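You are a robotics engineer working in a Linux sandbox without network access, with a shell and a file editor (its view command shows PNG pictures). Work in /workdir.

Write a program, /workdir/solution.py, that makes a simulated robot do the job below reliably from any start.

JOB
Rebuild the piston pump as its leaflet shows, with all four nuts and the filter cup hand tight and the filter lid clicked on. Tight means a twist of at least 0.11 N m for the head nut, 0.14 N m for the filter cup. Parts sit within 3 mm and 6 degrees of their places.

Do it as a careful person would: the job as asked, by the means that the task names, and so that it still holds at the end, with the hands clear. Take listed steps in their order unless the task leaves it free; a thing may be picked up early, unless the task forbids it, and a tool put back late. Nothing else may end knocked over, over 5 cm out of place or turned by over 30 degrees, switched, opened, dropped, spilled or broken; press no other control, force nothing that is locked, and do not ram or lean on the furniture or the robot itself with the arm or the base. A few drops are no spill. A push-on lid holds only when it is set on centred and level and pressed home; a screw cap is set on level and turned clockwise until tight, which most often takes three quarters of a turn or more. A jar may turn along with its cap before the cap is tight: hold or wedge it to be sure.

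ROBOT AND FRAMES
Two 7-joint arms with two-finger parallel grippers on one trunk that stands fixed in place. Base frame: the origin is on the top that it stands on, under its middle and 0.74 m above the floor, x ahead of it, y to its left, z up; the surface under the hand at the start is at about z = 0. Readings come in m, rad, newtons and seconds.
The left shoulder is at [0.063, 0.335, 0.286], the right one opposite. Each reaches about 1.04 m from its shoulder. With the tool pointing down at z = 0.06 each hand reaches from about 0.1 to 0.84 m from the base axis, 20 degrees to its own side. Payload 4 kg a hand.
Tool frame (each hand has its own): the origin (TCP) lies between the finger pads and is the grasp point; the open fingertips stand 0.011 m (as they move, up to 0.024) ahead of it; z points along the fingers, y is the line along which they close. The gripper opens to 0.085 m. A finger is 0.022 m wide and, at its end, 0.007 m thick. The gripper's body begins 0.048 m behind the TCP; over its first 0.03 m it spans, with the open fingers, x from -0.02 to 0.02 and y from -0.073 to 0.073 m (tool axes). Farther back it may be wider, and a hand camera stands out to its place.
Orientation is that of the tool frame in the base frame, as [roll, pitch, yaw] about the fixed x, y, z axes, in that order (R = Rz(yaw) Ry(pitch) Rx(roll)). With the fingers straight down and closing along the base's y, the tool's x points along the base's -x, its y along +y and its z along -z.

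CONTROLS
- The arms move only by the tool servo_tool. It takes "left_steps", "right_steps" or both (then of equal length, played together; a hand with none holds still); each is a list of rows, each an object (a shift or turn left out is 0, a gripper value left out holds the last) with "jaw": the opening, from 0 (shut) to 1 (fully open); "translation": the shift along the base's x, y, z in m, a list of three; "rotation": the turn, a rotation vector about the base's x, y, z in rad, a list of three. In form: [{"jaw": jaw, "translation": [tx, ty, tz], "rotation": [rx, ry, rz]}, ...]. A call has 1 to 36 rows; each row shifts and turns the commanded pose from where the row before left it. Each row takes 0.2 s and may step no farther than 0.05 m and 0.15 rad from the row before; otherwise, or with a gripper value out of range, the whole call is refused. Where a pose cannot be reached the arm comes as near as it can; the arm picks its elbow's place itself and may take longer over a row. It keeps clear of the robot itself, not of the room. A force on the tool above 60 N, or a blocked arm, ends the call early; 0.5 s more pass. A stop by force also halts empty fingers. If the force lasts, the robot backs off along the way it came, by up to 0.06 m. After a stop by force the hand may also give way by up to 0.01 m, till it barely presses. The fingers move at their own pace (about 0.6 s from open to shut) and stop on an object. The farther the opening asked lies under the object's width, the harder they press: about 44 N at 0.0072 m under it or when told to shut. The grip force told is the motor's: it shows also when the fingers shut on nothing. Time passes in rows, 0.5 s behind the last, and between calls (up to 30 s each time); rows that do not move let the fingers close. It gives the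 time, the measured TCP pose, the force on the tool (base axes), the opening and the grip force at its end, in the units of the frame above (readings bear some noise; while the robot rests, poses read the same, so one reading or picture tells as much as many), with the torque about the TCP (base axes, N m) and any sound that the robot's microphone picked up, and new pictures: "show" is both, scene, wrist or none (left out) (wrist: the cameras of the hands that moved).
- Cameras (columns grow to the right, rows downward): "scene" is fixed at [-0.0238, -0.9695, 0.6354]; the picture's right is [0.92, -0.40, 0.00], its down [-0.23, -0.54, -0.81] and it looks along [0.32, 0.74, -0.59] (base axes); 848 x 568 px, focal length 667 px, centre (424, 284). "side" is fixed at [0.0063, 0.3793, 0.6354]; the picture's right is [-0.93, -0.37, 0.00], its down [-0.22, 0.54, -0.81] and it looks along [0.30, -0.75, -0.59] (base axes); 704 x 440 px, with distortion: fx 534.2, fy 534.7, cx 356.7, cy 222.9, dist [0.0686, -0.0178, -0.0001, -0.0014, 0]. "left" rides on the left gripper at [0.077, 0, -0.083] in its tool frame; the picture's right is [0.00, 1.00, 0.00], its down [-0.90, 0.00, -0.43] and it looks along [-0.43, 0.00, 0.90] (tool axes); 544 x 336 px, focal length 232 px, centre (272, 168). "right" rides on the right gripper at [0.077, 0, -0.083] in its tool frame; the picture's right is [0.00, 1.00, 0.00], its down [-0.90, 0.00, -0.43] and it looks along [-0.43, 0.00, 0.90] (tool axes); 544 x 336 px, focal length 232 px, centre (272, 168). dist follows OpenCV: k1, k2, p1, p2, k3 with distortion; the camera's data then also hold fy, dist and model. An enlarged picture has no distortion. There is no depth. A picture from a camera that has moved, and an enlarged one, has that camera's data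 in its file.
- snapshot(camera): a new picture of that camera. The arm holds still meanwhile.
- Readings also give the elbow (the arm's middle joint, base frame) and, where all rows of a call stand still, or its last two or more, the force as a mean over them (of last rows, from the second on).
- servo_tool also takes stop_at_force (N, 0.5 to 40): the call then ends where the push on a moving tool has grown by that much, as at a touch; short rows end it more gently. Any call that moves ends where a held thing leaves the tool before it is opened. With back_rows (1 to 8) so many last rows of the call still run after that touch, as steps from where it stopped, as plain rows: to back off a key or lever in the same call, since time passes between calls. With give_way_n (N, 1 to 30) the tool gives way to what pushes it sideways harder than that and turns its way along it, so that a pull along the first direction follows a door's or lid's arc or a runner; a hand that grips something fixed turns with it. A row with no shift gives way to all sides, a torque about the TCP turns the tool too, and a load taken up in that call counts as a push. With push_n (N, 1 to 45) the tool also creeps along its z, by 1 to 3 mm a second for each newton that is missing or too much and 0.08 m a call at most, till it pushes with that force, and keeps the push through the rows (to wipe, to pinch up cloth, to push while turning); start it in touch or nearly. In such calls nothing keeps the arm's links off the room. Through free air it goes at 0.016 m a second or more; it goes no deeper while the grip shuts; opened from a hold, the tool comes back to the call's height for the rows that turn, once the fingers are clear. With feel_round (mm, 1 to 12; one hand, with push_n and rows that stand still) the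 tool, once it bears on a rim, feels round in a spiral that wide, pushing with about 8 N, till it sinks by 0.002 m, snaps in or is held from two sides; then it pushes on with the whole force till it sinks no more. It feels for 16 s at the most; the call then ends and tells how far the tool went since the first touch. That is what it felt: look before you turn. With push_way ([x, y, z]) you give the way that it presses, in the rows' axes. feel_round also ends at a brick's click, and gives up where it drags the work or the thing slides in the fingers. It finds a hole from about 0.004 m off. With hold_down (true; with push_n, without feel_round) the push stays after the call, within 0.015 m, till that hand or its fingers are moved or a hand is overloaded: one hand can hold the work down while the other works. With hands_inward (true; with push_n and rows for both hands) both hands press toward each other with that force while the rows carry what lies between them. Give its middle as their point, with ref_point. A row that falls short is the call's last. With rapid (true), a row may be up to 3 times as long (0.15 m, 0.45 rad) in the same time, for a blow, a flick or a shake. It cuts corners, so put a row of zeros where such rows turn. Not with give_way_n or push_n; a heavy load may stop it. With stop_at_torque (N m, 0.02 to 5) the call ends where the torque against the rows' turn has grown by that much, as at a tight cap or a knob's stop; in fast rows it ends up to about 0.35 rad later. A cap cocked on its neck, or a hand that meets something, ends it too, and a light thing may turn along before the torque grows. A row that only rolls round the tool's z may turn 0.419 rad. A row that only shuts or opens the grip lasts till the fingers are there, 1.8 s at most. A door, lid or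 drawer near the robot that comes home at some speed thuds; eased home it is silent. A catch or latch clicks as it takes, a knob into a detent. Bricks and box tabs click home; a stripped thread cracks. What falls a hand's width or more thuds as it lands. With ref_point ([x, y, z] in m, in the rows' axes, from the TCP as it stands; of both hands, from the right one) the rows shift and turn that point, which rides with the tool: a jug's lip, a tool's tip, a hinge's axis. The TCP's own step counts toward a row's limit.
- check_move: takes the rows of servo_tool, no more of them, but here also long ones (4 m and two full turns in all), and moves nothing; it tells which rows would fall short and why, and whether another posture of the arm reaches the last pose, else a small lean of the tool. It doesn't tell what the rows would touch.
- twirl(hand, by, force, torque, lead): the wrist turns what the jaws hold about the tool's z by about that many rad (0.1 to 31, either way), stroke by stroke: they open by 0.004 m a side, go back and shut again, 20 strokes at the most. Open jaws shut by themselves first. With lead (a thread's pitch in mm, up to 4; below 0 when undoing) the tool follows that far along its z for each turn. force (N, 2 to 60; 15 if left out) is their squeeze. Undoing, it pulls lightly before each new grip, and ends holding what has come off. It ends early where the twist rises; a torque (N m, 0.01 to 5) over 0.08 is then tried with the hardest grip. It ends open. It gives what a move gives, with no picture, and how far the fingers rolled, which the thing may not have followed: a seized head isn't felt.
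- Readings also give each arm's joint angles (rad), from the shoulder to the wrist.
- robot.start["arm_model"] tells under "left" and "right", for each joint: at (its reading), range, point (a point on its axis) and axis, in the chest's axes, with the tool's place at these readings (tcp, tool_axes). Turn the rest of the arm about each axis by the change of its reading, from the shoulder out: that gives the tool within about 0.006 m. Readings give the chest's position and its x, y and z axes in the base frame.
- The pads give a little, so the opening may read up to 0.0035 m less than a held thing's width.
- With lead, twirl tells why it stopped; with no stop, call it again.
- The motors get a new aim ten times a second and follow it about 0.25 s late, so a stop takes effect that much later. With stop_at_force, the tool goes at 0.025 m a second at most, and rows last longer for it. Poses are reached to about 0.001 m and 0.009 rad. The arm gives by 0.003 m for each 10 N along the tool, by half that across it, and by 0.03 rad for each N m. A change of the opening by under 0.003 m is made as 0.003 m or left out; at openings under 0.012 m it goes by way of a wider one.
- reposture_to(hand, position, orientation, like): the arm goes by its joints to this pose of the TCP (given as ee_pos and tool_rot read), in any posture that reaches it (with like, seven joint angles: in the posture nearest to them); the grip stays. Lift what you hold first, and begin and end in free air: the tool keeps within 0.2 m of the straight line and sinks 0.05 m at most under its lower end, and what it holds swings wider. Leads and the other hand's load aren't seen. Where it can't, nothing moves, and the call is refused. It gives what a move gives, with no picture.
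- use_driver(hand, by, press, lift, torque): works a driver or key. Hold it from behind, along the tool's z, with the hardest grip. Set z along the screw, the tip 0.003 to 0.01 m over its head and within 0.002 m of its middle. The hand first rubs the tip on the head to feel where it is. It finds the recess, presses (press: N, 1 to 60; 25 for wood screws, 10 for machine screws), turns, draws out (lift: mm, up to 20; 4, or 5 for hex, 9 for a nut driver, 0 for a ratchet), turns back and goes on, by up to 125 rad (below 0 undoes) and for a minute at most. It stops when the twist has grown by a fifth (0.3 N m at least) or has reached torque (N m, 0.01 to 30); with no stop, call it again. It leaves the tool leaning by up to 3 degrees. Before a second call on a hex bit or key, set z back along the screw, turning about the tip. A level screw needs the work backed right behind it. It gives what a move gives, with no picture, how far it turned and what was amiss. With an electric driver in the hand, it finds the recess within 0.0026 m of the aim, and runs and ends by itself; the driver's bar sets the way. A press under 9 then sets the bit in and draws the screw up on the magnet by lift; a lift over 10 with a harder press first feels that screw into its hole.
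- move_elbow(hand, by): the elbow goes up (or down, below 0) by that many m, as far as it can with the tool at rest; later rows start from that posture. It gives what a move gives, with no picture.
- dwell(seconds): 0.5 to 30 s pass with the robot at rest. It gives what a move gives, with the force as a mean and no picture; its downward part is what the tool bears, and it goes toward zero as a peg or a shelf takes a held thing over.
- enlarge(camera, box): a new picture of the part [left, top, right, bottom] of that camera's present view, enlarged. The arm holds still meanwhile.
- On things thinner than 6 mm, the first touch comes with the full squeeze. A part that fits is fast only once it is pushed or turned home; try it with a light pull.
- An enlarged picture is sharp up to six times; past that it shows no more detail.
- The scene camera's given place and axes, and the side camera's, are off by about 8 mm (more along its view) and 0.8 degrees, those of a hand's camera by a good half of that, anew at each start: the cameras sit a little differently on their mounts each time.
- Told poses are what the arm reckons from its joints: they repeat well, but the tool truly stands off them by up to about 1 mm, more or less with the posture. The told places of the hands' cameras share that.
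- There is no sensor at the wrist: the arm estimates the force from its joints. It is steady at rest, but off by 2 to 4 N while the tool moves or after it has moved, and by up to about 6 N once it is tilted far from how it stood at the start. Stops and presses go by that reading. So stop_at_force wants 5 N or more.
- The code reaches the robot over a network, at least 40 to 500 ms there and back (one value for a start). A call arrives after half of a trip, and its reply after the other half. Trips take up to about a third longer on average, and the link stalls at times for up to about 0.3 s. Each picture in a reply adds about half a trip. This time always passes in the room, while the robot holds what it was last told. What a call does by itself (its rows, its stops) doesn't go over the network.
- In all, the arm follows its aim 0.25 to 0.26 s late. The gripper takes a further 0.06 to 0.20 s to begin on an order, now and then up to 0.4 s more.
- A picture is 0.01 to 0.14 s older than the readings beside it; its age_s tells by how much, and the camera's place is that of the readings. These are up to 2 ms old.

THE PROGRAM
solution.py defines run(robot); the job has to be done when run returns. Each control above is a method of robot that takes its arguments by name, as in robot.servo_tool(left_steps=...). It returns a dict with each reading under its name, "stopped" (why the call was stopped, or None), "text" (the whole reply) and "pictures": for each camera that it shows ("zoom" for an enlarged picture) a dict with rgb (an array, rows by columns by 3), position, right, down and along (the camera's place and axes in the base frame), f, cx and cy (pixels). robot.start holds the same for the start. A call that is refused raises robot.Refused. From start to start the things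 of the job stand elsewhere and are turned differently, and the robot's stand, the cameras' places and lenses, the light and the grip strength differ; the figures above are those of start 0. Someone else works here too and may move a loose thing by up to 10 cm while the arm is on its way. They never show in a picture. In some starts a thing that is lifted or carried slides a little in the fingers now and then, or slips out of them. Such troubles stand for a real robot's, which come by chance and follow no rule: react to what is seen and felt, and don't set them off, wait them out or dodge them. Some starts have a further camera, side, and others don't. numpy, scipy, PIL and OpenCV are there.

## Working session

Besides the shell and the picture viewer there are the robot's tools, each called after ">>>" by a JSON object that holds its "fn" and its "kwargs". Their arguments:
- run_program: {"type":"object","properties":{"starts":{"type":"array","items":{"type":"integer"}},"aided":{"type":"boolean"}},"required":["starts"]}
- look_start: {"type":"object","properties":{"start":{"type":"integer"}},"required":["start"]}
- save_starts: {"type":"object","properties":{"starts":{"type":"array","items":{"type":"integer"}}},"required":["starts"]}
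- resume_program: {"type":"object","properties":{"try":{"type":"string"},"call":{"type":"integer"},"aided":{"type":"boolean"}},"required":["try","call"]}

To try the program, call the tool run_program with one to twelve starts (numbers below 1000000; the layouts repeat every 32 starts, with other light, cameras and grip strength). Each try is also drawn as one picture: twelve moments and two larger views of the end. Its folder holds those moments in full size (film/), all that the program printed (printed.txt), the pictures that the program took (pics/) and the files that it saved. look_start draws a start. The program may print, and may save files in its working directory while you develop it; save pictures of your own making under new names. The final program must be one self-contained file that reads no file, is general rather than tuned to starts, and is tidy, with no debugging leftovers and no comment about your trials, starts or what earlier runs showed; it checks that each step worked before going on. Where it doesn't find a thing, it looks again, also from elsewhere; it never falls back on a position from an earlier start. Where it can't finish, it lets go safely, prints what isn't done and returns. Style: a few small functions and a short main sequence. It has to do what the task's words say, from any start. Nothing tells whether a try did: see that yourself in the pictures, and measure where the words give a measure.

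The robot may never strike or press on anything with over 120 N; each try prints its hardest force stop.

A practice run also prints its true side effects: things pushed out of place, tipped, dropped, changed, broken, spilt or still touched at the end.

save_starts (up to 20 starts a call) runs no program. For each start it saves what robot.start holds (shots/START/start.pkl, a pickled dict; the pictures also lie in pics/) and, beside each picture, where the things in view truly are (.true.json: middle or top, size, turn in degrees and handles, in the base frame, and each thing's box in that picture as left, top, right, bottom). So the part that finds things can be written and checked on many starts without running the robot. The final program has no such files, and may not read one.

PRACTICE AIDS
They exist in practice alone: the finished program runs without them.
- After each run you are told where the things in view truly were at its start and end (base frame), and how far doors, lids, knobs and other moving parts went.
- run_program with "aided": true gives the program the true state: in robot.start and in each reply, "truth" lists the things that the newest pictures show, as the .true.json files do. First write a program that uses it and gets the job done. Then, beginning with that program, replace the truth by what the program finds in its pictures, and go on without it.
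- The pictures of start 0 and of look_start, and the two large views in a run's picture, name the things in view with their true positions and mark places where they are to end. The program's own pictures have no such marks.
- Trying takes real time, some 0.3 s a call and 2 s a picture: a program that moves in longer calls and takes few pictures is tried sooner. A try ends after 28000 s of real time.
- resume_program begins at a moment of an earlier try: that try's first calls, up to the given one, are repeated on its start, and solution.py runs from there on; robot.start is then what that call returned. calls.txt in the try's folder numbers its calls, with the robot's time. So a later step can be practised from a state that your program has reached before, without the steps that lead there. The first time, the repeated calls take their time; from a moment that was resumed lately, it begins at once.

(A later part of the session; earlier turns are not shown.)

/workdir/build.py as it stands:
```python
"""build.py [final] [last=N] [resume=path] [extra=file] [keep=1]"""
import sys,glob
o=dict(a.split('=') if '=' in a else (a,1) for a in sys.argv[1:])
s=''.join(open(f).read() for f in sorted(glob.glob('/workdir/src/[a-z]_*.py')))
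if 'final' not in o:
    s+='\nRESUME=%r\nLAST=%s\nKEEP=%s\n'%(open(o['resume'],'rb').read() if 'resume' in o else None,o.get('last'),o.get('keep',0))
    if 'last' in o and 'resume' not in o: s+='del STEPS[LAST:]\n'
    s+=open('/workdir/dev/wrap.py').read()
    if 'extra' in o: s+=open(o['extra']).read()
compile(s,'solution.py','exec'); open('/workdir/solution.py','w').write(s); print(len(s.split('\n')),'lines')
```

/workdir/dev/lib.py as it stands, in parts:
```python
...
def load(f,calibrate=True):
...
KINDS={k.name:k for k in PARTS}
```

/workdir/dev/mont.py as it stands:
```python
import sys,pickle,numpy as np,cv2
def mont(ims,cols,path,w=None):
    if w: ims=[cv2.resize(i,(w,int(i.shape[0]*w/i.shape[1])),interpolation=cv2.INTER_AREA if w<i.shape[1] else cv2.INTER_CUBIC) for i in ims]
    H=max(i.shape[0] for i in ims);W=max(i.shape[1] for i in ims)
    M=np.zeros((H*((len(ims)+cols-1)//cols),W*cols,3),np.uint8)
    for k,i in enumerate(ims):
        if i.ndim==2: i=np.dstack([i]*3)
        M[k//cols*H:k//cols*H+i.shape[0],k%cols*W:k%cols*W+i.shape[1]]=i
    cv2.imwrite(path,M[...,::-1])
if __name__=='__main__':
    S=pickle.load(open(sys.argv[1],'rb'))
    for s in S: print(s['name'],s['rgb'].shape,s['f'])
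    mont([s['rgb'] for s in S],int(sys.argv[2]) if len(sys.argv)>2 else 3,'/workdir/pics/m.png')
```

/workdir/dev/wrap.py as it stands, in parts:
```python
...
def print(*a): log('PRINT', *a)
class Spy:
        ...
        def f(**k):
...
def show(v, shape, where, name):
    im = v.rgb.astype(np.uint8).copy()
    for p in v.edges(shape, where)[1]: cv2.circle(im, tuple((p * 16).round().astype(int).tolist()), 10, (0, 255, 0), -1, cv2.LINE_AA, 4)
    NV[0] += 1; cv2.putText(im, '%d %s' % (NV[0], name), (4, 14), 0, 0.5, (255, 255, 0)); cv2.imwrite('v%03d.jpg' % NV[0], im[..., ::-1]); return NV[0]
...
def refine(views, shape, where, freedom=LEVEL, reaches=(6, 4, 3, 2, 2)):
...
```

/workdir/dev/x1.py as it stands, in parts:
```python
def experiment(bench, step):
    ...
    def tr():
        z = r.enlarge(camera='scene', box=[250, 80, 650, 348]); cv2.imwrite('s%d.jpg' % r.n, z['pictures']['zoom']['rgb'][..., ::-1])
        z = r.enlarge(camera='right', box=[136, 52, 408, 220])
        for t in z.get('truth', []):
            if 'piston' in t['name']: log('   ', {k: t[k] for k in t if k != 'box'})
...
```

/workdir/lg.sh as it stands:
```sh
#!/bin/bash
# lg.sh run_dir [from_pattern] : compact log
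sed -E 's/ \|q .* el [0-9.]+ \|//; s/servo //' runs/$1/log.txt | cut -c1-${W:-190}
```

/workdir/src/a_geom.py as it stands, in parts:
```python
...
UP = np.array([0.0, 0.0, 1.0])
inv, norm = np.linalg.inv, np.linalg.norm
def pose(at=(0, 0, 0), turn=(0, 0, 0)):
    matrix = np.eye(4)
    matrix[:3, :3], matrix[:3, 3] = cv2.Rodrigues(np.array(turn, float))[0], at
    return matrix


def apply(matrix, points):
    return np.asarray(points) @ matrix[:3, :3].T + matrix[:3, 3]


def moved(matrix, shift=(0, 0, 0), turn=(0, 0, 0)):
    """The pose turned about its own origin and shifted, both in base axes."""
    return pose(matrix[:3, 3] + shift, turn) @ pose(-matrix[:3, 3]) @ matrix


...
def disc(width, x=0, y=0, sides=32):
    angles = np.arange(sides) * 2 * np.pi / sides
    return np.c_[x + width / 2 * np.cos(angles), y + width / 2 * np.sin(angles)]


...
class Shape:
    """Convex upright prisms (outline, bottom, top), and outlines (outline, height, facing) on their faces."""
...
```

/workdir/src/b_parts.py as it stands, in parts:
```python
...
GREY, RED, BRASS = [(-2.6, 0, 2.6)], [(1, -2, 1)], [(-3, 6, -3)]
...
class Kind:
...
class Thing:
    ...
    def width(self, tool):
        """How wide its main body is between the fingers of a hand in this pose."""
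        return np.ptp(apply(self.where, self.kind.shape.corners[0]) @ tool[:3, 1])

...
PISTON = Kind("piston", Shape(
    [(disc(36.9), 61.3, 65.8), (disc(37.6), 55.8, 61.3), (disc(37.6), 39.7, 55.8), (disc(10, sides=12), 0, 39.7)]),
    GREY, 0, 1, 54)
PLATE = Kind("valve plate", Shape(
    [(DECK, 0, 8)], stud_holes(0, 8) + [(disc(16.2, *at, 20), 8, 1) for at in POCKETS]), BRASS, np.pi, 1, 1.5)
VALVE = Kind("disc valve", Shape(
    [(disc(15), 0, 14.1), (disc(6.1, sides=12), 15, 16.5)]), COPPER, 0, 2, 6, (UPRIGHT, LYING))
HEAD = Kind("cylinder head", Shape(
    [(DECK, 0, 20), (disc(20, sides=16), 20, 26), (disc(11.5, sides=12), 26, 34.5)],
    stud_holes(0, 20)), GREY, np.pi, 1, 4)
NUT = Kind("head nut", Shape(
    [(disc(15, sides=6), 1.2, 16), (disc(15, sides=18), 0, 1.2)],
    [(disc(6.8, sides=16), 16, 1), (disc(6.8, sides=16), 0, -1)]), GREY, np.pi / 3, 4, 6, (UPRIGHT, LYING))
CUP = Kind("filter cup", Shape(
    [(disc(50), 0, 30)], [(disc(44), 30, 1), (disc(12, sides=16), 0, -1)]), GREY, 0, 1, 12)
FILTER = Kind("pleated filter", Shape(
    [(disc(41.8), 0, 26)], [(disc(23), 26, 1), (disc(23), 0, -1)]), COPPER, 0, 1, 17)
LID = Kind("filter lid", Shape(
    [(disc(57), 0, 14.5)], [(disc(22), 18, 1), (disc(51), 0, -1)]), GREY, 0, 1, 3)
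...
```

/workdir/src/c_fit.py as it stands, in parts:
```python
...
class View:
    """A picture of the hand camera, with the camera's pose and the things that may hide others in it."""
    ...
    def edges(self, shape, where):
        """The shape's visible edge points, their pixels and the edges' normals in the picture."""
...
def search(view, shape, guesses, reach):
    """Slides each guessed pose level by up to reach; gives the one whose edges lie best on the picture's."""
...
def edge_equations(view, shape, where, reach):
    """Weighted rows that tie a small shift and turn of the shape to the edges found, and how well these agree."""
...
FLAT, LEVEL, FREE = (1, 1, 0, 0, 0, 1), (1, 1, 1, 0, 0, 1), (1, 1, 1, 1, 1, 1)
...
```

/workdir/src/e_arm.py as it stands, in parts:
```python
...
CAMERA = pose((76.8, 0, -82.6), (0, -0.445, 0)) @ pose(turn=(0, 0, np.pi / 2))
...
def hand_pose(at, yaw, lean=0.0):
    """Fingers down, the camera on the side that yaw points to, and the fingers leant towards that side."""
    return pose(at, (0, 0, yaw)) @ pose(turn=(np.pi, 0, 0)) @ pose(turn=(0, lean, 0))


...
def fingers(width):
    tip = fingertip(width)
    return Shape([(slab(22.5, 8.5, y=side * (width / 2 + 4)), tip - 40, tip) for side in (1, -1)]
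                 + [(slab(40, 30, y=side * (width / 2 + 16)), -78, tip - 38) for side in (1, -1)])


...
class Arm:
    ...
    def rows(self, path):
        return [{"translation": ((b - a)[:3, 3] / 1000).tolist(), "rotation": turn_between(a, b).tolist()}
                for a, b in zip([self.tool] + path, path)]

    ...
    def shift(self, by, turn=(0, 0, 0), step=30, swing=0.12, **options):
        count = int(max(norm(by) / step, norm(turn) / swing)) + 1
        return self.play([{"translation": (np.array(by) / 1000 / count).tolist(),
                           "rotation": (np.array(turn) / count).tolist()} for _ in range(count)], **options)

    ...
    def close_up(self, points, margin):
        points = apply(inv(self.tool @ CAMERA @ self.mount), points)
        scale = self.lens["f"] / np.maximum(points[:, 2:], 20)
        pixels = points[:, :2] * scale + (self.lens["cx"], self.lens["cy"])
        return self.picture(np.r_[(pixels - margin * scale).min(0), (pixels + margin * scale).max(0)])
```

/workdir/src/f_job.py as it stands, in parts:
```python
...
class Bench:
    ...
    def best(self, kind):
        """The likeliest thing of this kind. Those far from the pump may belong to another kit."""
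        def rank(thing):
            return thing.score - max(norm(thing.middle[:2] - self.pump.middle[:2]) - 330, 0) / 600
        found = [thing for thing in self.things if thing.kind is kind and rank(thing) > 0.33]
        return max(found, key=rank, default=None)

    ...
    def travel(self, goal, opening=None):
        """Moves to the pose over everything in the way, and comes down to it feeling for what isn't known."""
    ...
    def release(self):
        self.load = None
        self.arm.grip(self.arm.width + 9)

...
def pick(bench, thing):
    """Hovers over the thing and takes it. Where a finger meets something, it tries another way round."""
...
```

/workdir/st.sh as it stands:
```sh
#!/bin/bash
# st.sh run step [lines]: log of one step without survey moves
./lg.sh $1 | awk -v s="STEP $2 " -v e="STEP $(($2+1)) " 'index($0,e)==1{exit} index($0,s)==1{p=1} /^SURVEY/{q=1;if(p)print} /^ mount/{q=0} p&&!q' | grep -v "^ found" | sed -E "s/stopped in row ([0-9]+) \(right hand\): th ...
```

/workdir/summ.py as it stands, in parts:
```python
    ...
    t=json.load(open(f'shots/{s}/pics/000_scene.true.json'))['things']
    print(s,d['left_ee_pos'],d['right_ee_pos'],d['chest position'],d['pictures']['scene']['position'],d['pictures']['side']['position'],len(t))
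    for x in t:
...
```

View /tmp/m.jpg

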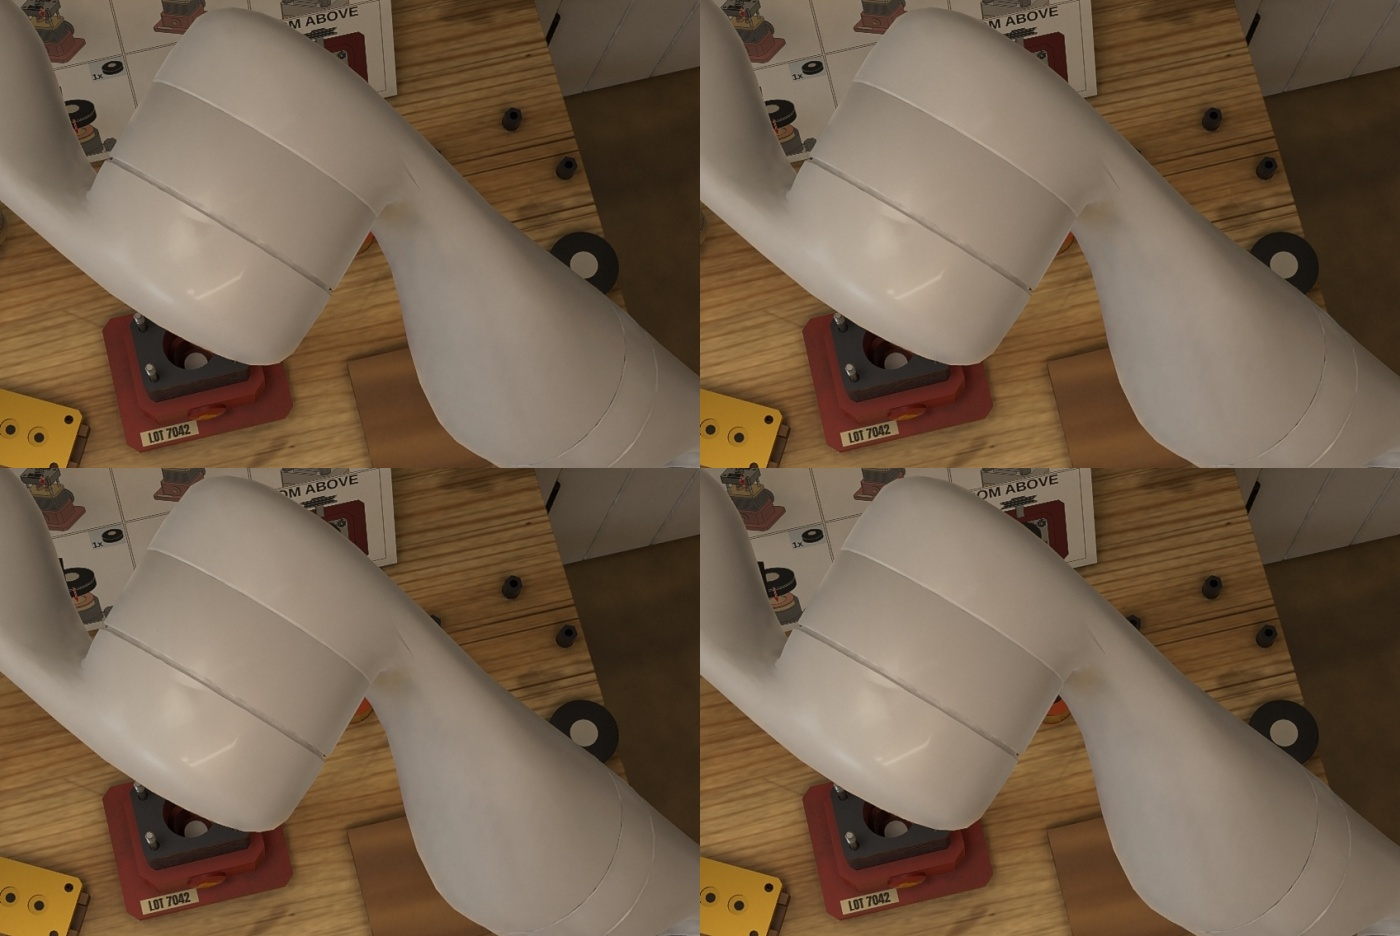

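```bash
cd /workdir && cat dev/shapefit.py | head -50; cat dev/lib.py dev/s1.py | head -40; ls runs/025_start75/pics | head -5; ls runs/025_start75/pics | wc -l; cat runs/025_start75/pics/$(ls runs/025_start75/pics | grep json | tail -1) | head -c 700; W=200 ./st.sh 025_start75 11 60 | cut -c1-130
```

```text
import pickle,sys
sys.path.insert(0,'dev')
from mont import mont
exec(open('src/a_geom.py').read()+open('src/c_fit.py').read())
np.set_printoptions(suppress=True,precision=2,linewidth=200)
ST=[(a*30,b*19) for a in (1,-1) for b in (1,-1)]
def holes(z,d=7): return [(disc(d,*s,16),z,1) for s in ST]
DEF={
'pump crankcase':(dict(L=132,W=108,c=8,h=12,l=96,w=76,cc=11,H=50,hole=30,top=132.5,sd=6,tip=4.2),lambda L,W,c,h,l,w,cc,H,hole,top,sd,tip:Shape([(slab(L,W,c),0,h),(slab(l,w,cc),h,H)]+[(disc(sd,*s,16),H,top) for s in ST]+[(disc(tip,*s,16),top,134) for s in ST],[(disc(hole),H,1)])),
'finned cylinder':(dict(H=44,bore=38.6,d=7,sx=30,sy=19),lambda H,bore,d,sx,sy:Shape([(slab(78,56,4),0,H)],[(disc(bore),H,1)]+[(disc(d,a*sx,b*sy,16),H,1) for a in (1,-1) for b in (1,-1)])),
'piston':(dict(D=38,z0=40,z1=65,top=36,rod=9),lambda D,z0,z1,top,rod:Shape([(disc(D),z0,z1),(disc(top),z1,66),(disc(rod),10,z0)])),
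'valve plate':(dict(H=8,px=11.3,pd=16,dd=7.5,dz=4.5),lambda H,px,pd,dd,dz:Shape([(slab(78,56,4),0,H)],holes(H)+[(disc(pd,a*px),H,1) for a in (1,-1)])),
'disc valve':(dict(D=15,z0=0.8,z1=13.6,top=13,z2=14.6,b=6,H=16.5),lambda D,z0,z1,top,z2,b,H:Shape([(disc(D),z0,z1),(disc(top),z1,z2),(disc(b,sides=12),z2,H)])),
'cylinder head':(dict(H=18,L=36,fw=2.2,f1=17.5,f2=24.5,fh=22,bd=20,bh=26,sd=12,sh=34,td=10,th=35),lambda H,L,fw,f1,f2,fh,bd,bh,sd,sh,td,th:Shape([(slab(78,56,4),0,H),(disc(bd),H,bh),(disc(sd),bh,sh),(disc(td),sh,th)]+[(slab(L,fw,y=y),H,fh) for y in (f1,f2,-f1,-f2)],holes(H))),
'pleated filter':(dict(D=42,d=41,t=1.5,hole=23,H=26),lambda D,d,t,hole,H:Shape([(disc(D),0,t),(disc(d),t,H-t),(disc(D),H-t,H)],[(disc(hole),H,1)])),
'head nut':(dict(D=15,t=1.5,A=15,H=16,hole=6.3),lambda D,t,A,H,hole:Shape([(disc(D),0,t),(disc(A,sides=6),t,H)],[(disc(hole,sides=16),H,1)])),
'filter cup':(dict(D=50,H=30,d=44),lambda D,H,d:Shape([(disc(D),0,H)],[(disc(d),H,1)])),
'filter lid':(dict(D=57,h=13,d=22,H=18),lambda D,h,d,H:Shape([(disc(D),0,h),(disc(d),H-0.2,H)])),
}
def overlay(v,shape,where):
    im=v.rgb.astype(np.uint8).copy()
    for p in v.edges(shape,where)[1]: cv2.circle(im,tuple((p*16).round().astype(int).tolist()),14,(0,255,0),-1,cv2.LINE_AA,4)
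    return im
def calibrate(views,shape,where,mount,fixz=True):
    for reach in (12,8,6,4,3,2,2,2):
        R=[];B=[]
        for v in views:
            v.camera=v.told@mount
            p,s,sh,a=edge_equations(v,shape,where,reach)
            lp,ls=apply(inv(v.camera),p),s@v.camera[:3,:3]
            R.append(np.c_[np.c_[s,np.cross(p-where[:3,3],s)/100]*FLAT,-ls,-np.cross(lp,ls)/100]);B.append(sh)
        R=np.vstack(R);B=np.concatenate(B);st=np.linalg.solve(R.T@R+0.5*np.eye(12),R.T@B)
        where=moved(where,st[:3],st[3:6]/100);mount=mount@pose(st[6:9],st[9:]/100)
    for v in views: v.camera=v.told@mount
    return where,mount
def shapefit(views,name,where,par,fixed=(),n=10):
    fn=DEF[name][1]; keys=[k for k in par if k not in fixed]; par=dict(par); off=np.zeros((len(views),3))
    for reach in (8,6,5,4,3,3,2,2,2,2)[-n:]:
        sh0=fn(**par); D=[(fn(**{**par,k:par[k]+1e-4}).edges[:,:3]-sh0.edges[:,:3])/1e-4 for k in keys]
        R=[];B=[]
        for i,v in enumerate(views):
            w=moved(where,off[i]); p,s,sh,a=edge_equations(v,sh0,w,reach)
            lp=apply(inv(w),p); idx=[np.abs(sh0.edges[:,:3]-q).sum(1).argmin() for q in lp]
            E=np.zeros((len(p),3*len(views)));E[:,3*i:3*i+3]=s
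            R.append(np.c_[np.c_[s,np.cross(p-where[:3,3],s)/30]*LEVEL,E,np.array([((d[idx]@w[:3,:3].T)*s).sum(1) for d in D]).T]);B.append(sh)
        R=np.vstack(R);B=np.concatenate(B);lam=np.r_[[0.5]*6,[3.0]*off.size,[1.0]*len(keys)]
        g=R.T@B; g[6:6+off.size]-=3.0*off.ravel()
        st=np.linalg.solve(R.T@R+np.diag(lam),g)
        where=moved(where,st[:3],st[3:6]/30);off+=st[6:6+off.size].reshape(-1,3)
        for k,d in zip(keys,st[6+off.size:]): par[k]+=d
import sys,glob,pickle,time
sys.path.insert(0,'/workdir/dev')
from mont import mont
for f in sorted(glob.glob('/workdir/src/[a-z]_*.py')): exec(compile(open(f).read(),f,'exec'))
np.set_printoptions(suppress=True,precision=2,linewidth=200)
RUNS=sorted(glob.glob('/workdir/runs/022_*/shots.pkl'))+sorted(glob.glob('/workdir/runs/*/survey.pkl'))
def load(f,calibrate=True):
    D=pickle.load(open(f,'rb')); S=D['shots']; T={}
    for s in S:
        for t in s.get('truth',[]):
            if 'centre' in t: T[(t['name'],round(t['centre'][0],2),round(t['centre'][1],2))]=t
    T=list(T.values()); V=[View(s,np.eye(4)) for s in S]
    t=[t for t in T if t['name']=='pump crankcase'][0]
    pump=pose((t['centre'][0]*1e3-8,t['centre'][1]*1e3,0),(0,0,-np.pi/2))
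    if not calibrate: return V,T,pump
    mount,p,sc=fit_mount([v for v in V if v.shows(pump[None,:3,3])[0]],CRANKCASE.shape,pump)
    for v in V: v.camera=v.told@mount
    return V,T,p,mount,sc,pump
def true_pose(t): return pose(np.r_[t['centre'][:2],t['foot_top_z'][0]]*1e3,(0,0,np.radians(t['yaw'])))
KINDS={k.name:k for k in PARTS}
from lib import *
def views(run,i):
    st=pickle.load(open(f'/workdir/runs/{run}/state{i}.pkl','rb')); S=pickle.load(open(f'/workdir/runs/{run}/shots{i}.pkl','rb')); V=[View(s,st['mount']) for s in S]
    for v in V: v.tool=v.told@inv(CAMERA)
    return V,st
def desc(w): return '%s yaw %.1f tilt %s' % (w[:3, 3], np.degrees(bearing(w[:, 0])), np.degrees(w[:2, 2]))
if __name__=='__main__':
    V,st=views('023_start72',0)
    for v in V[1:4]:
        base=v.tool@pose((0,0,24+fingertip(56)),(np.pi,0,0))
        g=[moved(base,dz*UP,t*v.tool[:3,1]) for dz in np.arange(0,-20,-2.5) for t in (0,-.1,.1)]
        w,s=refine([v],CYLINDER.shape,search(v,CYLINDER.shape,g,5),FREE); print(desc(inv(base)@w),s)
    for run in ('023_start66','023_start67'):
        V,st=views(run,1); v=V[0]; w=[w for n,w,s in st['things'] if n=='piston'][0]
        for top,d in ((65.7,37.6),(65.7,37),(65.7,36.5),(65,37),(66,36.6)):
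            sh=Shape([(disc(d), 39, top), (disc(10, sides=12), 0, 39)]); w2,s=refine([v],sh,search(v,sh,[w],6),FLAT); w3,s3=refine([v],sh,w2); print(top,d,'%.2f'%s,w3[2,3].round(1),'%.2f'%s3)
        up=np.array([v.camera[0,3],v.camera[1,3],0])-w2[:3,3]; up/=norm(up); zs=np.arange(36,67,0.5)
        print(np.c_[zs,sample(v.rgb,v.project(w2[:3,3]+18.8*up+zs[:,None]*UP))[:,0].mean(1)].round(1).tolist())
000_left.json
000_left.png
000_right.json
000_right.png
000_scene.json
284
{"position": [0.2824, 0.0251, 0.3208], "right": [0.9999, -0.0099, -0.0065], "down": [-0.0061, -0.9025, 0.4306], "along": [-0.0102, -0.4305, -0.9025], "f": 546.3, "cx": 265.0, "cy": 188.0, "age_s": 0.041}STEP 11 pleated filter call 511 real 1666
 #513 915.8 12 [ 256.4 -363.6 197.3] F [1.7, 2.3, 0.4] Mz 0.33 w 53.9 0.1
 #514 920.3 3 sf14 [ 257.2 -364.3 99.8] F [0.8, 1.1, 0.3] Mz 0.41 w 53.9 0.1
 fit hover pleated filter [ 256.67 -363.74 0. ] yaw -0.5 tilt [0. 0.] moved [ 0.4 -0.09 -0. ] score 0.43
 fit 119 recognise [ 255.67 -363.81 -1.57] yaw -1.9 tilt [0. 0.] score 0.68
 #517 922.1 2 [ 257. -364.3 65.3] F [0.4, -0.1, -0.3] Mz 0.27 w 53.9 0.1
 #518 924.0 6 sf8 [ 256.7 -364.2 40.8] F [1.4, 0.6, -0.7] Mz 0.5 w 53.9 0.0
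 #519 925.5 2 [ 256.6 -364.2 41. ] F [1.4, 0.8, -0.3] Mz 0.48 w 40.9 41.6
 #520 926.8 3 [ 256.9 -364.5 80.6] F [1.4, 1.1, -2.5] Mz 0.19 w 40.9 41.4
 #521 930.9 16 [ 279.9 -111.9 222. ] F [2.2, 0.0, -1.5] Mz 0.15 w 40.9 41.7
 #522 931.8 1 sf14 [ 280.9 -113.4 216.8] F [0.8, 0.9, -0.7] Mz 0.33 w 40.9 41.5
 fit 120 measure_load [ 280.84 -113.71 174.78] yaw 92.9 tilt [ 0.21 -0.16] score 0.50
 fit measure_load(free) [ 280.72 -113.44 174.92] yaw 95.0 tilt [ 0.9 -0.94] score 0.60
 fit measure_load(free) [ 280.78 -114.23 174.43] yaw 88.9 tilt [0.5 1.88] score 0.49
 fit 121 measure_pump [280.68 -53.85 1.03] yaw 89.7 tilt [0. 0.] score 0.54
 #525 933.7 2 [280.6 -53.1 217.2] F [0.9, 0.5, -1.4] Mz -0.02 w 40.9 41.2
 #526 934.9 1 sf10 [280.5 -53.4 204.6] F [2.1, 1.9, -0.4] Mz 0.35 w 40.9 41.6
 fit 122 measure_load [280.64 -53.62 163.18] yaw 91.8 tilt [-0.26 0.34] score 0.48
 fit measure_load(free) [280.63 -53.49 163.25] yaw 91.7 tilt [-0.16 0.03] score 0.49
 fit measure_load(free) [280.54 -53.98 162.94] yaw 91.6 tilt [0.23 1.93] score 0.50
 #528 936.2 1 [280.5 -53.8 204.9] F [1.3, 1.7, -0.8] Mz 0.09 w 40.9 41.7
 fit 123 measure_load [280.66 -53.2 163.31] yaw 90.3 tilt [-0.33 -0.12] score 0.48
 fit measure_load(free) [280.59 -53.62 163.03] yaw 90.8 tilt [-0.06 1.25] score 0.45
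 fit 124 measure_load(free) [280.53 -53.66 162.99] yaw 90.8 tilt [0.26 1.43] score 0.50
 #530 937.6 1 [280.8 -54.6 205. ] F [1.6, 1.0, -0.8] Mz 0.09 w 40.9 40.9
 fit 125 measure_load [280.36 -54.19 163.1 ] yaw 90.2 tilt [ 0.13 -0.11] score 0.48
 fit measure_load(free) [280.25 -54.63 162.79] yaw 91.2 tilt [0.59 1.31] score 0.46
 fit 126 measure_load(free) [280.23 -54.57 162.85] yaw 90.4 tilt [0.75 1.4 ] score 0.51
 #532 938.9 1 [281.1 -53.7 204.6] F [1.2, -0.3, -0.4] Mz 0.37 w 40.9 41.4
 fit 127 measure_load [281.27 -54.03 162.75] yaw 89.6 tilt [0.16 0.53] score 0.48
 fit measure_load(free) [281.22 -53.86 162.82] yaw 90.0 tilt [0.37 0.16] score 0.50
 fit measure_load(free) [281.12 -54.34 162.52] yaw 90.3 tilt [0.71 1.93] score 0.49
 #534 940.2 1 [280.5 -54.3 204.9] F [1.1, 0.3, -1.8] Mz 0.14 w 40.9 41.1
 #535 942.7 9 sf7 [280.9 -54.4 197. ] F [1.0, 0.9, -0.3] Mz 0.16 w 40.9 41.4
 #536 943.8 2 sf12 [281. -54.4 187. ] F [1.8, 0.3, -0.3] Mz 0.53 w 40.9 41.6
 #537 945.1 3 sf7 [279.9 -54.3 183.4] F [1.1, 1.1, 0.4] Mz 0.18 w 40.9 41.9
 fit 128 measure_load [279.86 -53.42 142.14] yaw 90.5 tilt [ 0.12 -0. ] score 0.31
 fit measure_load(free) [279.65 -54.26 141.56] yaw 91.6 tilt [0.92 1.35] score 0.39
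 fit measure_load(free) [279.55 -56.46 140.04] yaw 88.9 tilt [0.75 0.11] score 0.46
PRINT Trying again: the pleated filter was not recognised in the fingers.
 #539 946.9 3 [ 276.3 -112.4 222.7] F [1.8, 2.2, -0.5] Mz 0.15 w 40.9 41.6
 #540 947.8 1 sf14 [ 275.6 -112.2 216. ] F [2.2, 2.0, -0.6] Mz 0.26 w 40.9 41.9
 fit 129 measure_load [ 275.27 -112.58 173.68] yaw 90.5 tilt [ 0.12 -0. ] score 0.50
 fit 130 measure_load(free) [ 275.24 -112.52 173.71] yaw 90.2 tilt [ 0.38 -0.26] score 0.50
 fit measure_load(free) [ 274.87 -116.39 171.11] yaw 86.4 tilt [0.69 1.13] score 0.48
 fit 131 measure_pump [280.51 -53.67 0.69] yaw 89.8 tilt [0. 0.] score 0.57
 #543 949.8 2 [280.7 -52.8 217.1] F [0.9, 1.0, -0.2] Mz 0.21 w 40.9 41.5
 #544 950.9 1 sf10 [280.6 -53.3 205.4] F [1.2, 2.3, -1.6] Mz 0.35 w 40.9 41.5
 fit 132 measure_load [280.41 -53.15 163.42] yaw 90.2 tilt [-0.02 -0.04] score 0.45
 fit measure_load(free) [280.24 -53.6 163.09] yaw 90.8 tilt [0.65 1.28] score 0.47
 fit 133 measure_load(free) [280.23 -53.6 163.09] yaw 91.3 tilt [0.82 1.35] score 0.51
 #546 952.2 1 [280.6 -55.1 204.1] F [1.6, 1.6, -0.9] Mz 0.22 w 40.9 41.3
 fit 134 measure_load [281.06 -54.46 162.05] yaw 90.4 tilt [0.06 0.39] score 0.52
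 fit measure_load(free) [281.04 -54.48 162.05] yaw 90.1 tilt [0.18 0.43] score 0.52
 fit measure_load(free) [281.03 -54.51 162.02] yaw 90.3 tilt [0.17 0.44] score 0.51
 #548 953.6 1 [281. -53.7 205.5] F [0.5, 1.1, -1.7] Mz 0.14 w 40.9 41.7
 fit 135 measure_load [281.11 -52.9 163.02] yaw 88.9 tilt [0.08 0.39] score 0.50
 fit 136 measure_load(free) [281.09 -52.87 163.02] yaw 89.1 tilt [0. 0.31] score 0.51
 fit measure_load(free) [281.13 -52.8 163.07] yaw 88.8 tilt [0.02 0.29] score 0.50
 #550 954.9 1 [279.8 -54.8 205.3] F [1.0, 2.4, -1.3] Mz 0.06 w 40.9 41.1
```

```bash
cd /workdir && cat > dev/x2.py <<'EOF'

def experiment(bench, step):
    arm = bench.arm; r = arm.robot; out = []
    P = np.array([380., -60, 300])
    R = np.array([[0, 0, 1.], [1, 0, 0], [0, -1, 0]]).T   # x up, z to -y
    R[:, 1] = np.cross(R[:, 2], R[:, 0])
    at = P + (0, 150 - 83, -77)
    z = r.reposture_to(hand='left', position=list((at + (0, 100, 60)) / 1000), orientation=Rotation.from_matrix(R).as_euler('xyz').tolist())
    def left(by): return r.servo_tool(left_steps=[{'translation': list(np.array(by) / 4000)}] * 4)
    for kind in (VALVE, NUT, FILTER, CUP, LID, PISTON, PLATE, HEAD):
        t = bench.best(kind); pick(bench, t); home = arm.tool
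        goal = hand_pose(P, -np.pi / 2); goal = moved(goal, P - apply(goal, bench.load.middle))
        bench.travel(goal); z = left((0, -100, -60))
        for tilt in (0, 0.6):
            if tilt: arm.shift((0, 0, 0), (tilt, 0, 0))
            mid = apply(arm.tool, bench.load.middle)
            lt = pose(np.array(z['left_ee_pos']) * 1000, Rotation.from_euler('xyz', z['left_tool_rot']).as_rotvec()) @ CAMERA
            q = apply(inv(lt), mid); c = q[:2] / q[2] * 232 + (272, 168); h = max(29, (kind.shape.radius + 12) * 232 / q[2])
            c[1] = max(c[1], h); box = np.r_[c - (1.62 * h, h), c + (1.62 * h, h)].round().astype(int).tolist()
            p = r.enlarge(camera='left', box=box)['pictures']['zoom']
            out.append((kind.name, tilt, p, arm.tool, bench.load.where)); cv2.imwrite('p_%s_%d.png' % (kind.name.split()[-1], tilt > 0), p['rgb'][..., ::-1])
            v = arm.close_up(apply(arm.tool, bench.load.corners), 8); out.append((kind.name, 'right', SHOTS[-1], arm.tool, bench.load.where))
        left((0, 100, 60)); bench.travel(home); arm.shift(-40 * UP, step=5, stop_at_force=6); bench.release(); arm.shift(60 * UP)
        pickle.dump(dict(out=out, mount=arm.mount), open('show.pkl', 'wb'))
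EOF
python build.py resume=runs/025_start75/state0.pkl extra=dev/x2.py; sed -n 28,31p runs/025_start75/calls.txt
```

```text
1160 lines
28 42.4 s enlarge
29 46.9 s servo_tool
30 47.1 s enlarge
31 65.2 s check_move
```

>>> {"fn": "resume_program", "kwargs": {"try": "025_start75", "call": 30}}

```text
start 75: the program ran to its end; ended at 245 s after 124 calls; force stops 0; side effects: none; picture: runs/027_start75/film.png
truly, at the start (base frame, m): finned cylinder middle [0.404, -0.096, 0.022], turned 71.0 degrees; piston middle [0.301, 0.123, 0.033], turned -7.0 degrees; valve plate middle [0.218, 0.088, 0.016], turned -61.0 degrees; disc valve middle [0.117, -0.208, 0.008], turned -170.0 degrees; disc valve middle [0.098, -0.034, 0.008], turned 159.0 degrees; cylinder head middle [0.185, -0.117, 0.018], turned -90.0 degrees; pleated filter middle [0.256, -0.365, 0.013], turned 50.0 degrees; head nut middle [0.417, -0.28, 0.008], turned 120.0 degrees; head nut middle [0.111, -0.161, 0.008], turned -93.0 degrees; head nut middle [0.145, -0.045, 0.008], turned 15.0 degrees; head nut middle [0.187, -0.384, 0.008], turned 150.0 degrees; filter cup middle [0.347, -0.219, 0.015], turned -83.0 degrees; filter lid middle [0.369, -0.335, 0.009], turned 179.0 degrees; pump leaflet middle [0.564, -0.055, 0.133], turned -90.0 degrees; pump crankcase middle [0.288, -0.055, 0.067], turned -90.0 degrees; short plate rest middle [0.218, 0.088, 0.006], turned -61.0 degrees
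truly, at the end (base frame, m): finned cylinder middle [0.404, -0.096, 0.022], turned 71.0 degrees; piston middle [0.301, 0.123, 0.033], turned -7.0 degrees; valve plate middle [0.218, 0.088, 0.016], turned -61.0 degrees; disc valve middle [0.117, -0.208, 0.008], turned -170.0 degrees; disc valve middle [0.098, -0.033, 0.008], turned 157.0 degrees; cylinder head middle [0.185, -0.117, 0.018], turned -90.0 degrees; pleated filter middle [0.256, -0.364, 0.013], turned 49.0 degrees; head nut middle [0.418, -0.278, 0.008], turned 120.0 degrees; head nut middle [0.111, -0.161, 0.008], turned -93.0 degrees; head nut middle [0.145, -0.045, 0.008], turned 15.0 degrees; head nut middle [0.187, -0.384, 0.008], turned 150.0 degrees; filter cup middle [0.347, -0.219, 0.015], turned -82.0 degrees; filter lid middle [0.37, -0.335, 0.009], turned 180.0 degrees; pegged nut block middle [0.205, -0.245, 0.009], turned -90.0 degrees; piston block middle [0.345, 0.207, 0.016], turned -90.0 degrees; pump crankcase middle [0.288, -0.055, 0.067], turned -90.0 degrees
truly, parts that move: door turns from 0 (shut) to 100 (open) degrees: 0 at the start, 0 to 0 on the way, 0 at the end; light switch rocker turns from -7 (shut) to 7 (open) degrees: 7 at the start, 7 to 7 on the way, 7 at the end
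```

```bash
cd /workdir/runs/027_start75 && grep -E "CRASH|Error|END" -A3 log.txt | head; python - <<'EOF'
import sys,glob,cv2
sys.path.insert(0,'/workdir/dev')
from mont import mont
fs=['p_%s_%d.png'%(n,k) for n in 'valve nut filter cup lid piston plate head'.split() for k in (0,1)]
mont([cv2.imread(f)[...,::-1] for f in fs],4,'/tmp/m.jpg',480)
EOF
```

```text
CRASH Traceback (most recent call last):
  File "solution.py", line 1132, in run
    if 'experiment' in globals(): return experiment(bench, S['step'])
                                         ~~~~~~~~~~^^^^^^^^^^^^^^^^^^
--
END real 174[ WARN:0@0.056] global loadsave.cpp:275 findDecoder imread_('p_piston_0.png'): can't open/read file: check file path/integrity
Traceback (most recent call last):
  File "<stdin>", line 5, in <module>
TypeError: 'NoneType' object is not subscriptable
```

View /tmp/m.jpg

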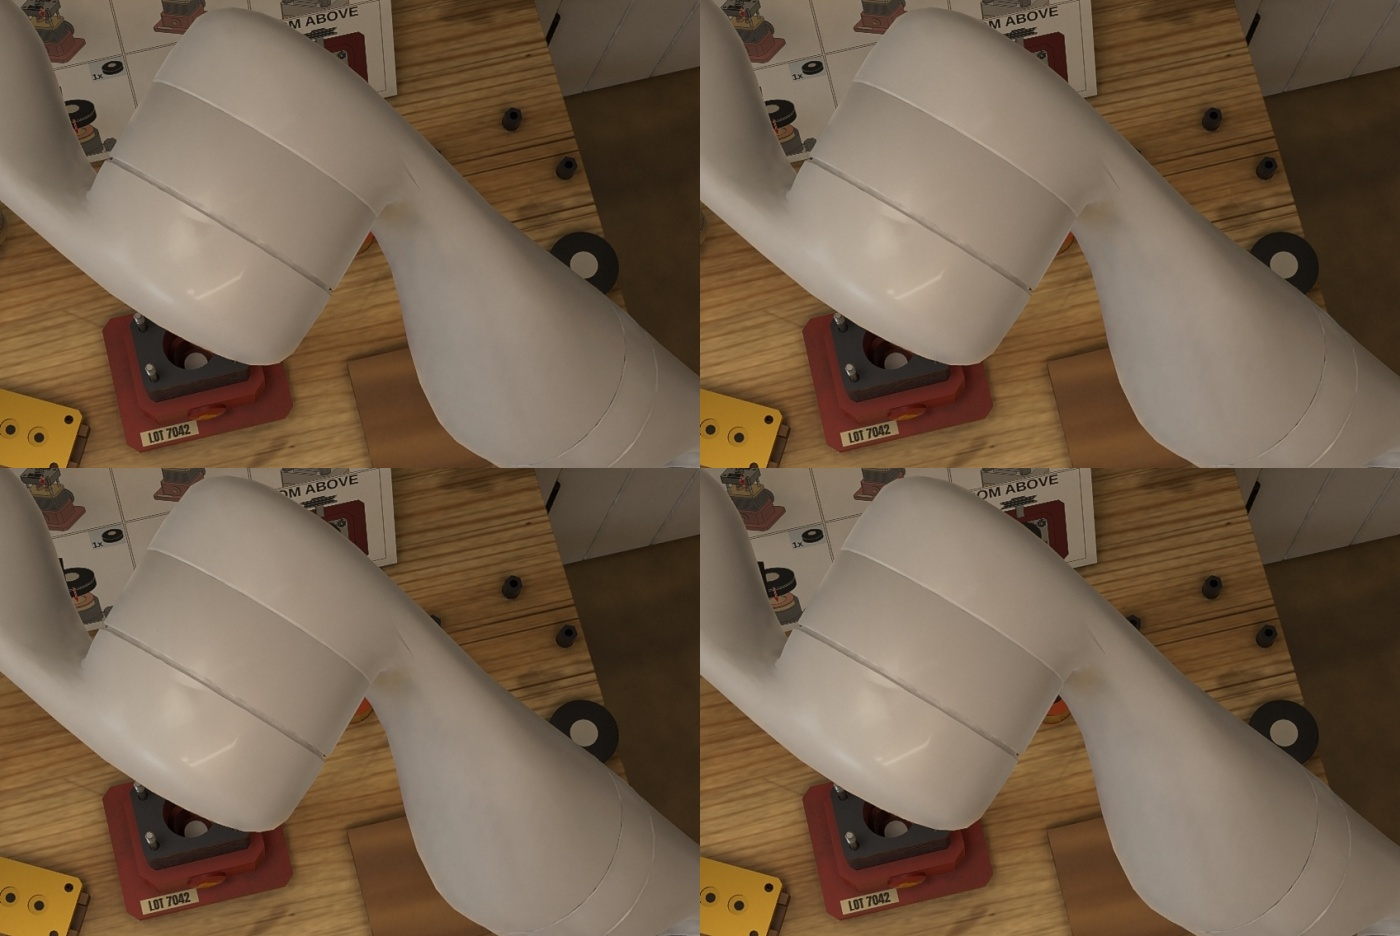

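```bash
cd /workdir/runs/027_start75 && tail -22 log.txt | sed -E 's/\|q .* el [0-9.]+ \|//' | cut -c1-200; grep "found piston" ../025_start75/log.txt; python - <<'EOF'
import sys,glob,cv2
sys.path.insert(0,'/workdir/dev')
from mont import mont
fs=['p_%s_%d.png'%(n,k) for n in 'valve nut filter cup lid'.split() for k in (0,1)]
mont([cv2.imread(f)[...,::-1] for f in fs],4,'/tmp/m.jpg',480)
EOF
```

```text
  #117 check right hand would fall short: row 13, 14 (row 13: the arm would meet the other arm; short by 0.04 m and 0.052 rad; no clear posture reaches the last pose from here; it does with the tool t
  #118 check right hand would fall short: row 13, 14 (row 13: the arm would meet the other arm; short by 0.04 m and 0.035 rad; no clear posture reaches the last pose from here; it does with the tool t
  #119 check right hand would fall short: row 13, 14 (row 13: the arm would meet the other arm; short by 0.04 m and 0.07 rad; no clear posture reaches the last pose from here; it does with the tool tu
  #120 check right hand would fall short: row 13, 14 (row 13: the arm would meet the other arm; short by 0.04 m and 0.087 rad; no clear posture reaches the last pose from here; it does with the tool t
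  #121 check right hand would fall short: row 13, 14 (row 13: the arm would meet the other arm; short by 0.04 m and 0.052 rad; no clear posture reaches the last pose from here; it does with the tool t
  #122 check right hand would fall short: row 13, 14 (row 13: the arm would meet the other arm; short by 0.039 m and 0.105 rad; no clear posture reaches the last pose from here; it does with the tool 
  #123 check right hand would fall short: row 13, 14 (row 13: the arm would meet the other arm; short by 0.04 m and 0.122 rad; no clear posture reaches the last pose from here; it does with the tool t
  #124 check right hand would fall short: row 13, 14, 15 (row 13: the arm would meet the other arm; short by 0.004 m and 0.017 rad; no clear posture reaches the last pose from here; it does with the t
CRASH Traceback (most recent call last):
  File "solution.py", line 1132, in run
    if 'experiment' in globals(): return experiment(bench, S['step'])
                                         ~~~~~~~~~~^^^^^^^^^^^^^^^^^^
  File "solution.py", line 1146, in experiment
    t = bench.best(kind); pick(bench, t); home = arm.tool
                          ~~~~^^^^^^^^^^
  File "solution.py", line 791, in pick
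    tool = choose(bench, map(option, grasps(thing)), thing)
  File "solution.py", line 767, in choose
    raise Trouble("the hand finds no way to the place")
<run_path>.Trouble: the hand finds no way to the place

END real 174
 found piston 0.54@301,125,33
 found piston block
```

View /tmp/m.jpg

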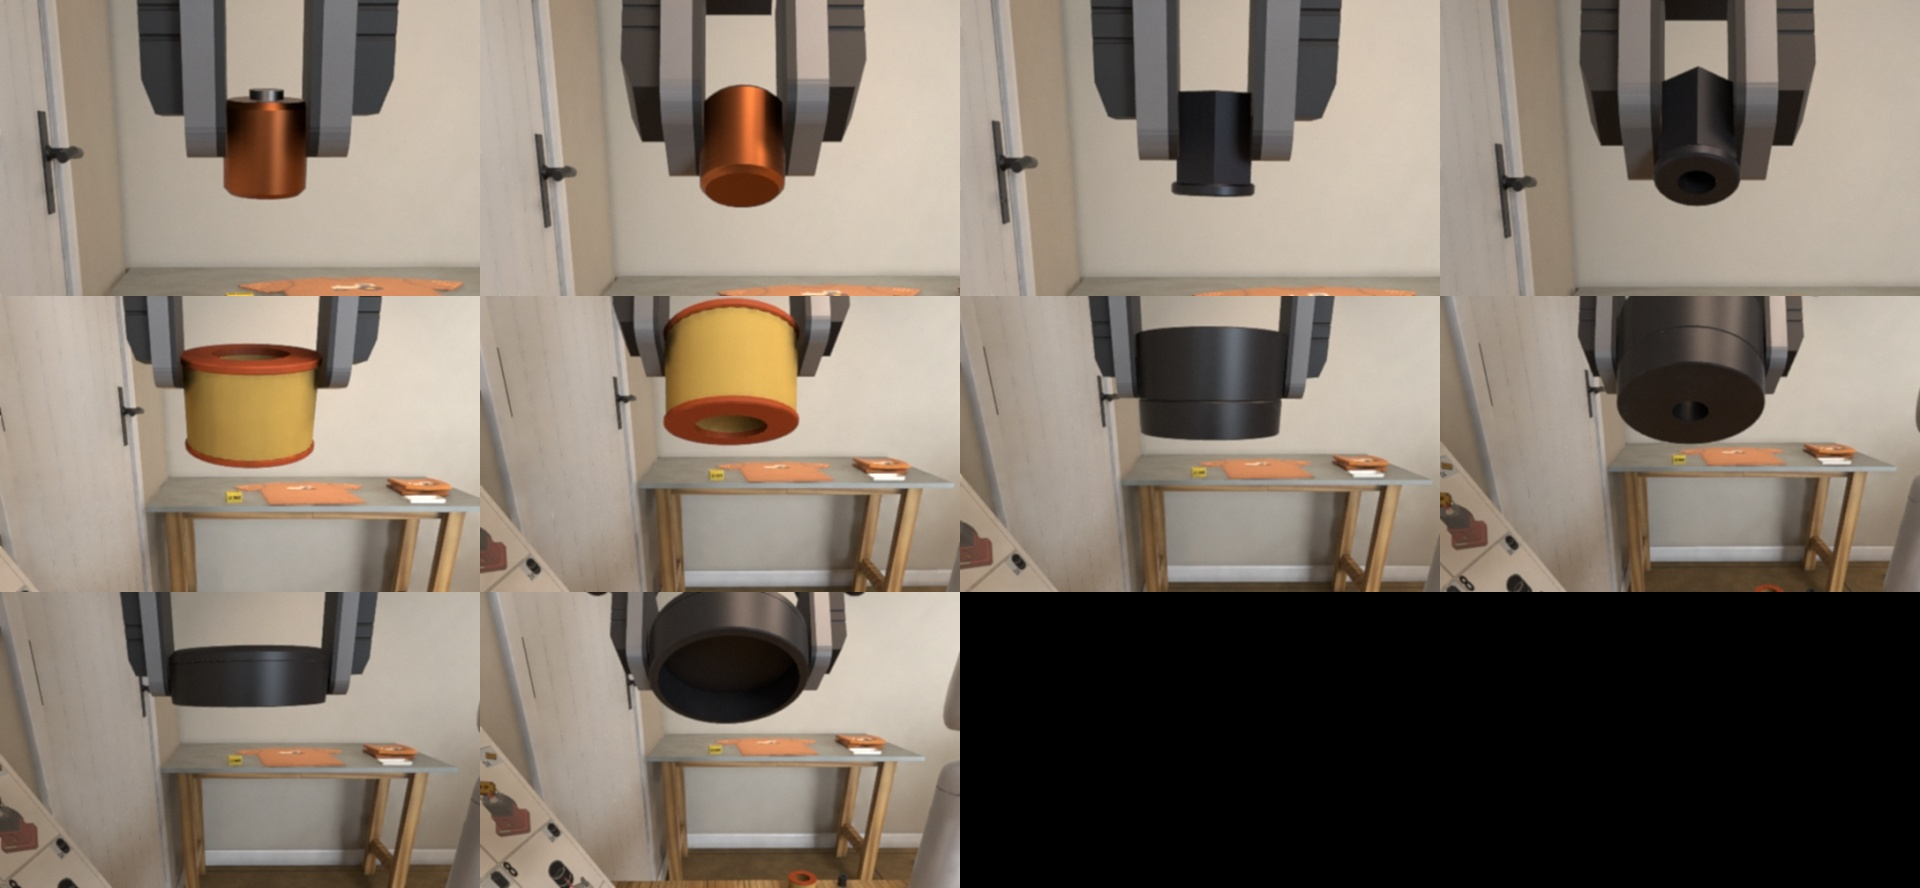

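```bash
cd /workdir && cat > dev/p1.py <<'EOF'
from lib import *
D=pickle.load(open('/workdir/runs/027_start75/show.pkl','rb'))
DEF={
'disc valve':(dict(z0=1.2,bot=12.6,z1=13.8,top=13,z2=14.5,b=6,H=16.2),lambda z0,bot,z1,top,z2,b,H:Shape([(disc(15),z0,z1),(disc(b,sides=12),z2,H)],[(disc(top),z2,1),(disc(bot),0,-1)])),
'head nut':(dict(D=15,t0=0.3,t=1.6,A=15,H=16,hole=6.6,h2=6.6),lambda D,t0,t,A,H,hole,h2:Shape([(disc(A,sides=6),t,H),(disc(D),t0,t)],[(disc(hole,sides=16),H,1),(disc(h2,sides=16),0,-1)])),
'pleated filter':(dict(d=40.5,t0=0.3,t=2,t1=24,t2=25.7,hole=23),lambda d,t0,t,t1,t2,hole:Shape([(disc(42),t1,t2),(disc(d),t,t1),(disc(42),t0,t)],[(disc(hole),26,1),(disc(hole),0,-1)])),
'filter cup':(dict(z0=0.3,z1=29.7,d=44,h=12),lambda z0,z1,d,h:Shape([(disc(50),z0,z1)],[(disc(d),30,1),(disc(h),0,-1)])),
'filter lid':(dict(z0=0.3,z1=14.5,d=22,H=18,h=51),lambda z0,z1,d,H,h:Shape([(disc(57),z0,z1)],[(disc(d),H,1),(disc(h),0,-1)])),
}
ims=[]
for name,(par,fn) in DEF.items():
    V=[];W=[];fr=[]
    for n,tilt,p,tool,lw in D['out']:
        if n!=name: continue
        v=View(p,D['mount'] if tilt=='right' else np.eye(4)); w=tool@lw
        v.screens.append(Thing(Kind('f',fingers(Thing(KINDS[name],lw).width(np.eye(4))),GREY),tool))
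        sh=fn(**par)
        if tilt!='right':
            best=max((refine([v],sh,moved(w,(dx,0,dz)),(1,0,1,0,0,0),(8,6,4,3,2)) for dx in range(-8,9,2) for dz in range(-8,9,2)),key=lambda f:f[1]); w=best[0]
        else: w=refine([v],sh,search(v,sh,[w],3),FLAT)[0]
        V.append(v);W.append(w);fr.append(np.array((1,1,0,.1,.1,.1) if tilt=='right' else (1,1,1,.1,.1,.1)))
    keys=list(par)
    for reach in (5,4,3,3,2,2,2,2):
        sh0=fn(**par); Dv=[(fn(**{**par,k:par[k]+1e-4}).edges[:,:3]-sh0.edges[:,:3])/1e-4 for k in keys]; R=[];B=[]
        for i,(v,w) in enumerate(zip(V,W)):
            p,s,sh,a=edge_equations(v,sh0,w,reach); idx=[np.abs(sh0.edges[:,:3]-q).sum(1).argmin() for q in apply(inv(w),p)]
            E=np.zeros((len(p),6*len(V)));E[:,6*i:6*i+6]=np.c_[s,np.cross(p-w[:3,3],s)/sh0.radius]*fr[i]
            R.append(np.c_[E,np.array([((d[idx]@w[:3,:3].T)*s).sum(1) for d in Dv]).T]);B.append(sh)
        R=np.vstack(R);B=np.concatenate(B);st=np.linalg.solve(R.T@R+np.eye(R.shape[1]),R.T@B)
        for i in range(len(V)): q=st[6*i:6*i+6]*fr[i]; W[i]=moved(W[i],q[:3],q[3:]/sh0.radius)
        for k,d in zip(keys,st[6*len(V):]): par[k]+=d
    sh=fn(**par); print(name,{k:round(float(x),2) for k,x in par.items()},[round(float(edge_equations(v,sh,w,2)[3]),2) for v,w in zip(V,W)])
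    for v,w in list(zip(V,W))[:3]:
        im=v.rgb.astype(np.uint8).copy(); px=v.edges(sh,w)[1]; c=px.mean(0); h=np.abs(px-c).max()*1.25; k=190/h
        im=cv2.warpAffine((255*(im/255.)**0.7).astype(np.uint8),np.array([[k,0,190-k*c[0]],[0,k,190-k*c[1]]]),(380,380),flags=cv2.INTER_CUBIC)
        for p in (px-c)*k+190: cv2.circle(im,tuple((p*16).round().astype(int).tolist()),14,(0,255,0),-1,cv2.LINE_AA,4)
        ims.append(im)
mont(ims,6,'/tmp/m.jpg',330)
EOF
cd dev && python p1.py
```

```text
disc valve {'z0': 0.86, 'bot': 12.58, 'z1': 13.85, 'top': 13.09, 'z2': 14.89, 'b': 6.16, 'H': 16.33} [0.36, 0.67, 0.68, 0.73]
head nut {'D': 14.89, 't0': 0.46, 't': 1.71, 'A': 14.41, 'H': 16.68, 'hole': 6.61, 'h2': 6.68} [0.52, 0.62, 0.72, 0.69]
pleated filter {'d': 40.13, 't0': 0.45, 't': 2.08, 't1': 24.35, 't2': 25.66, 'hole': 22.85} [0.67, 0.57, 0.42, 0.57]
filter cup {'z0': 0.38, 'z1': 29.7, 'd': 43.67, 'h': 12.57} [0.6, 0.52, 0.71, 0.59]
filter lid {'z0': 0.32, 'z1': 14.73, 'd': 22.14, 'H': 17.76, 'h': 50.93} [0.59, 0.77, 0.65, 0.68]
```

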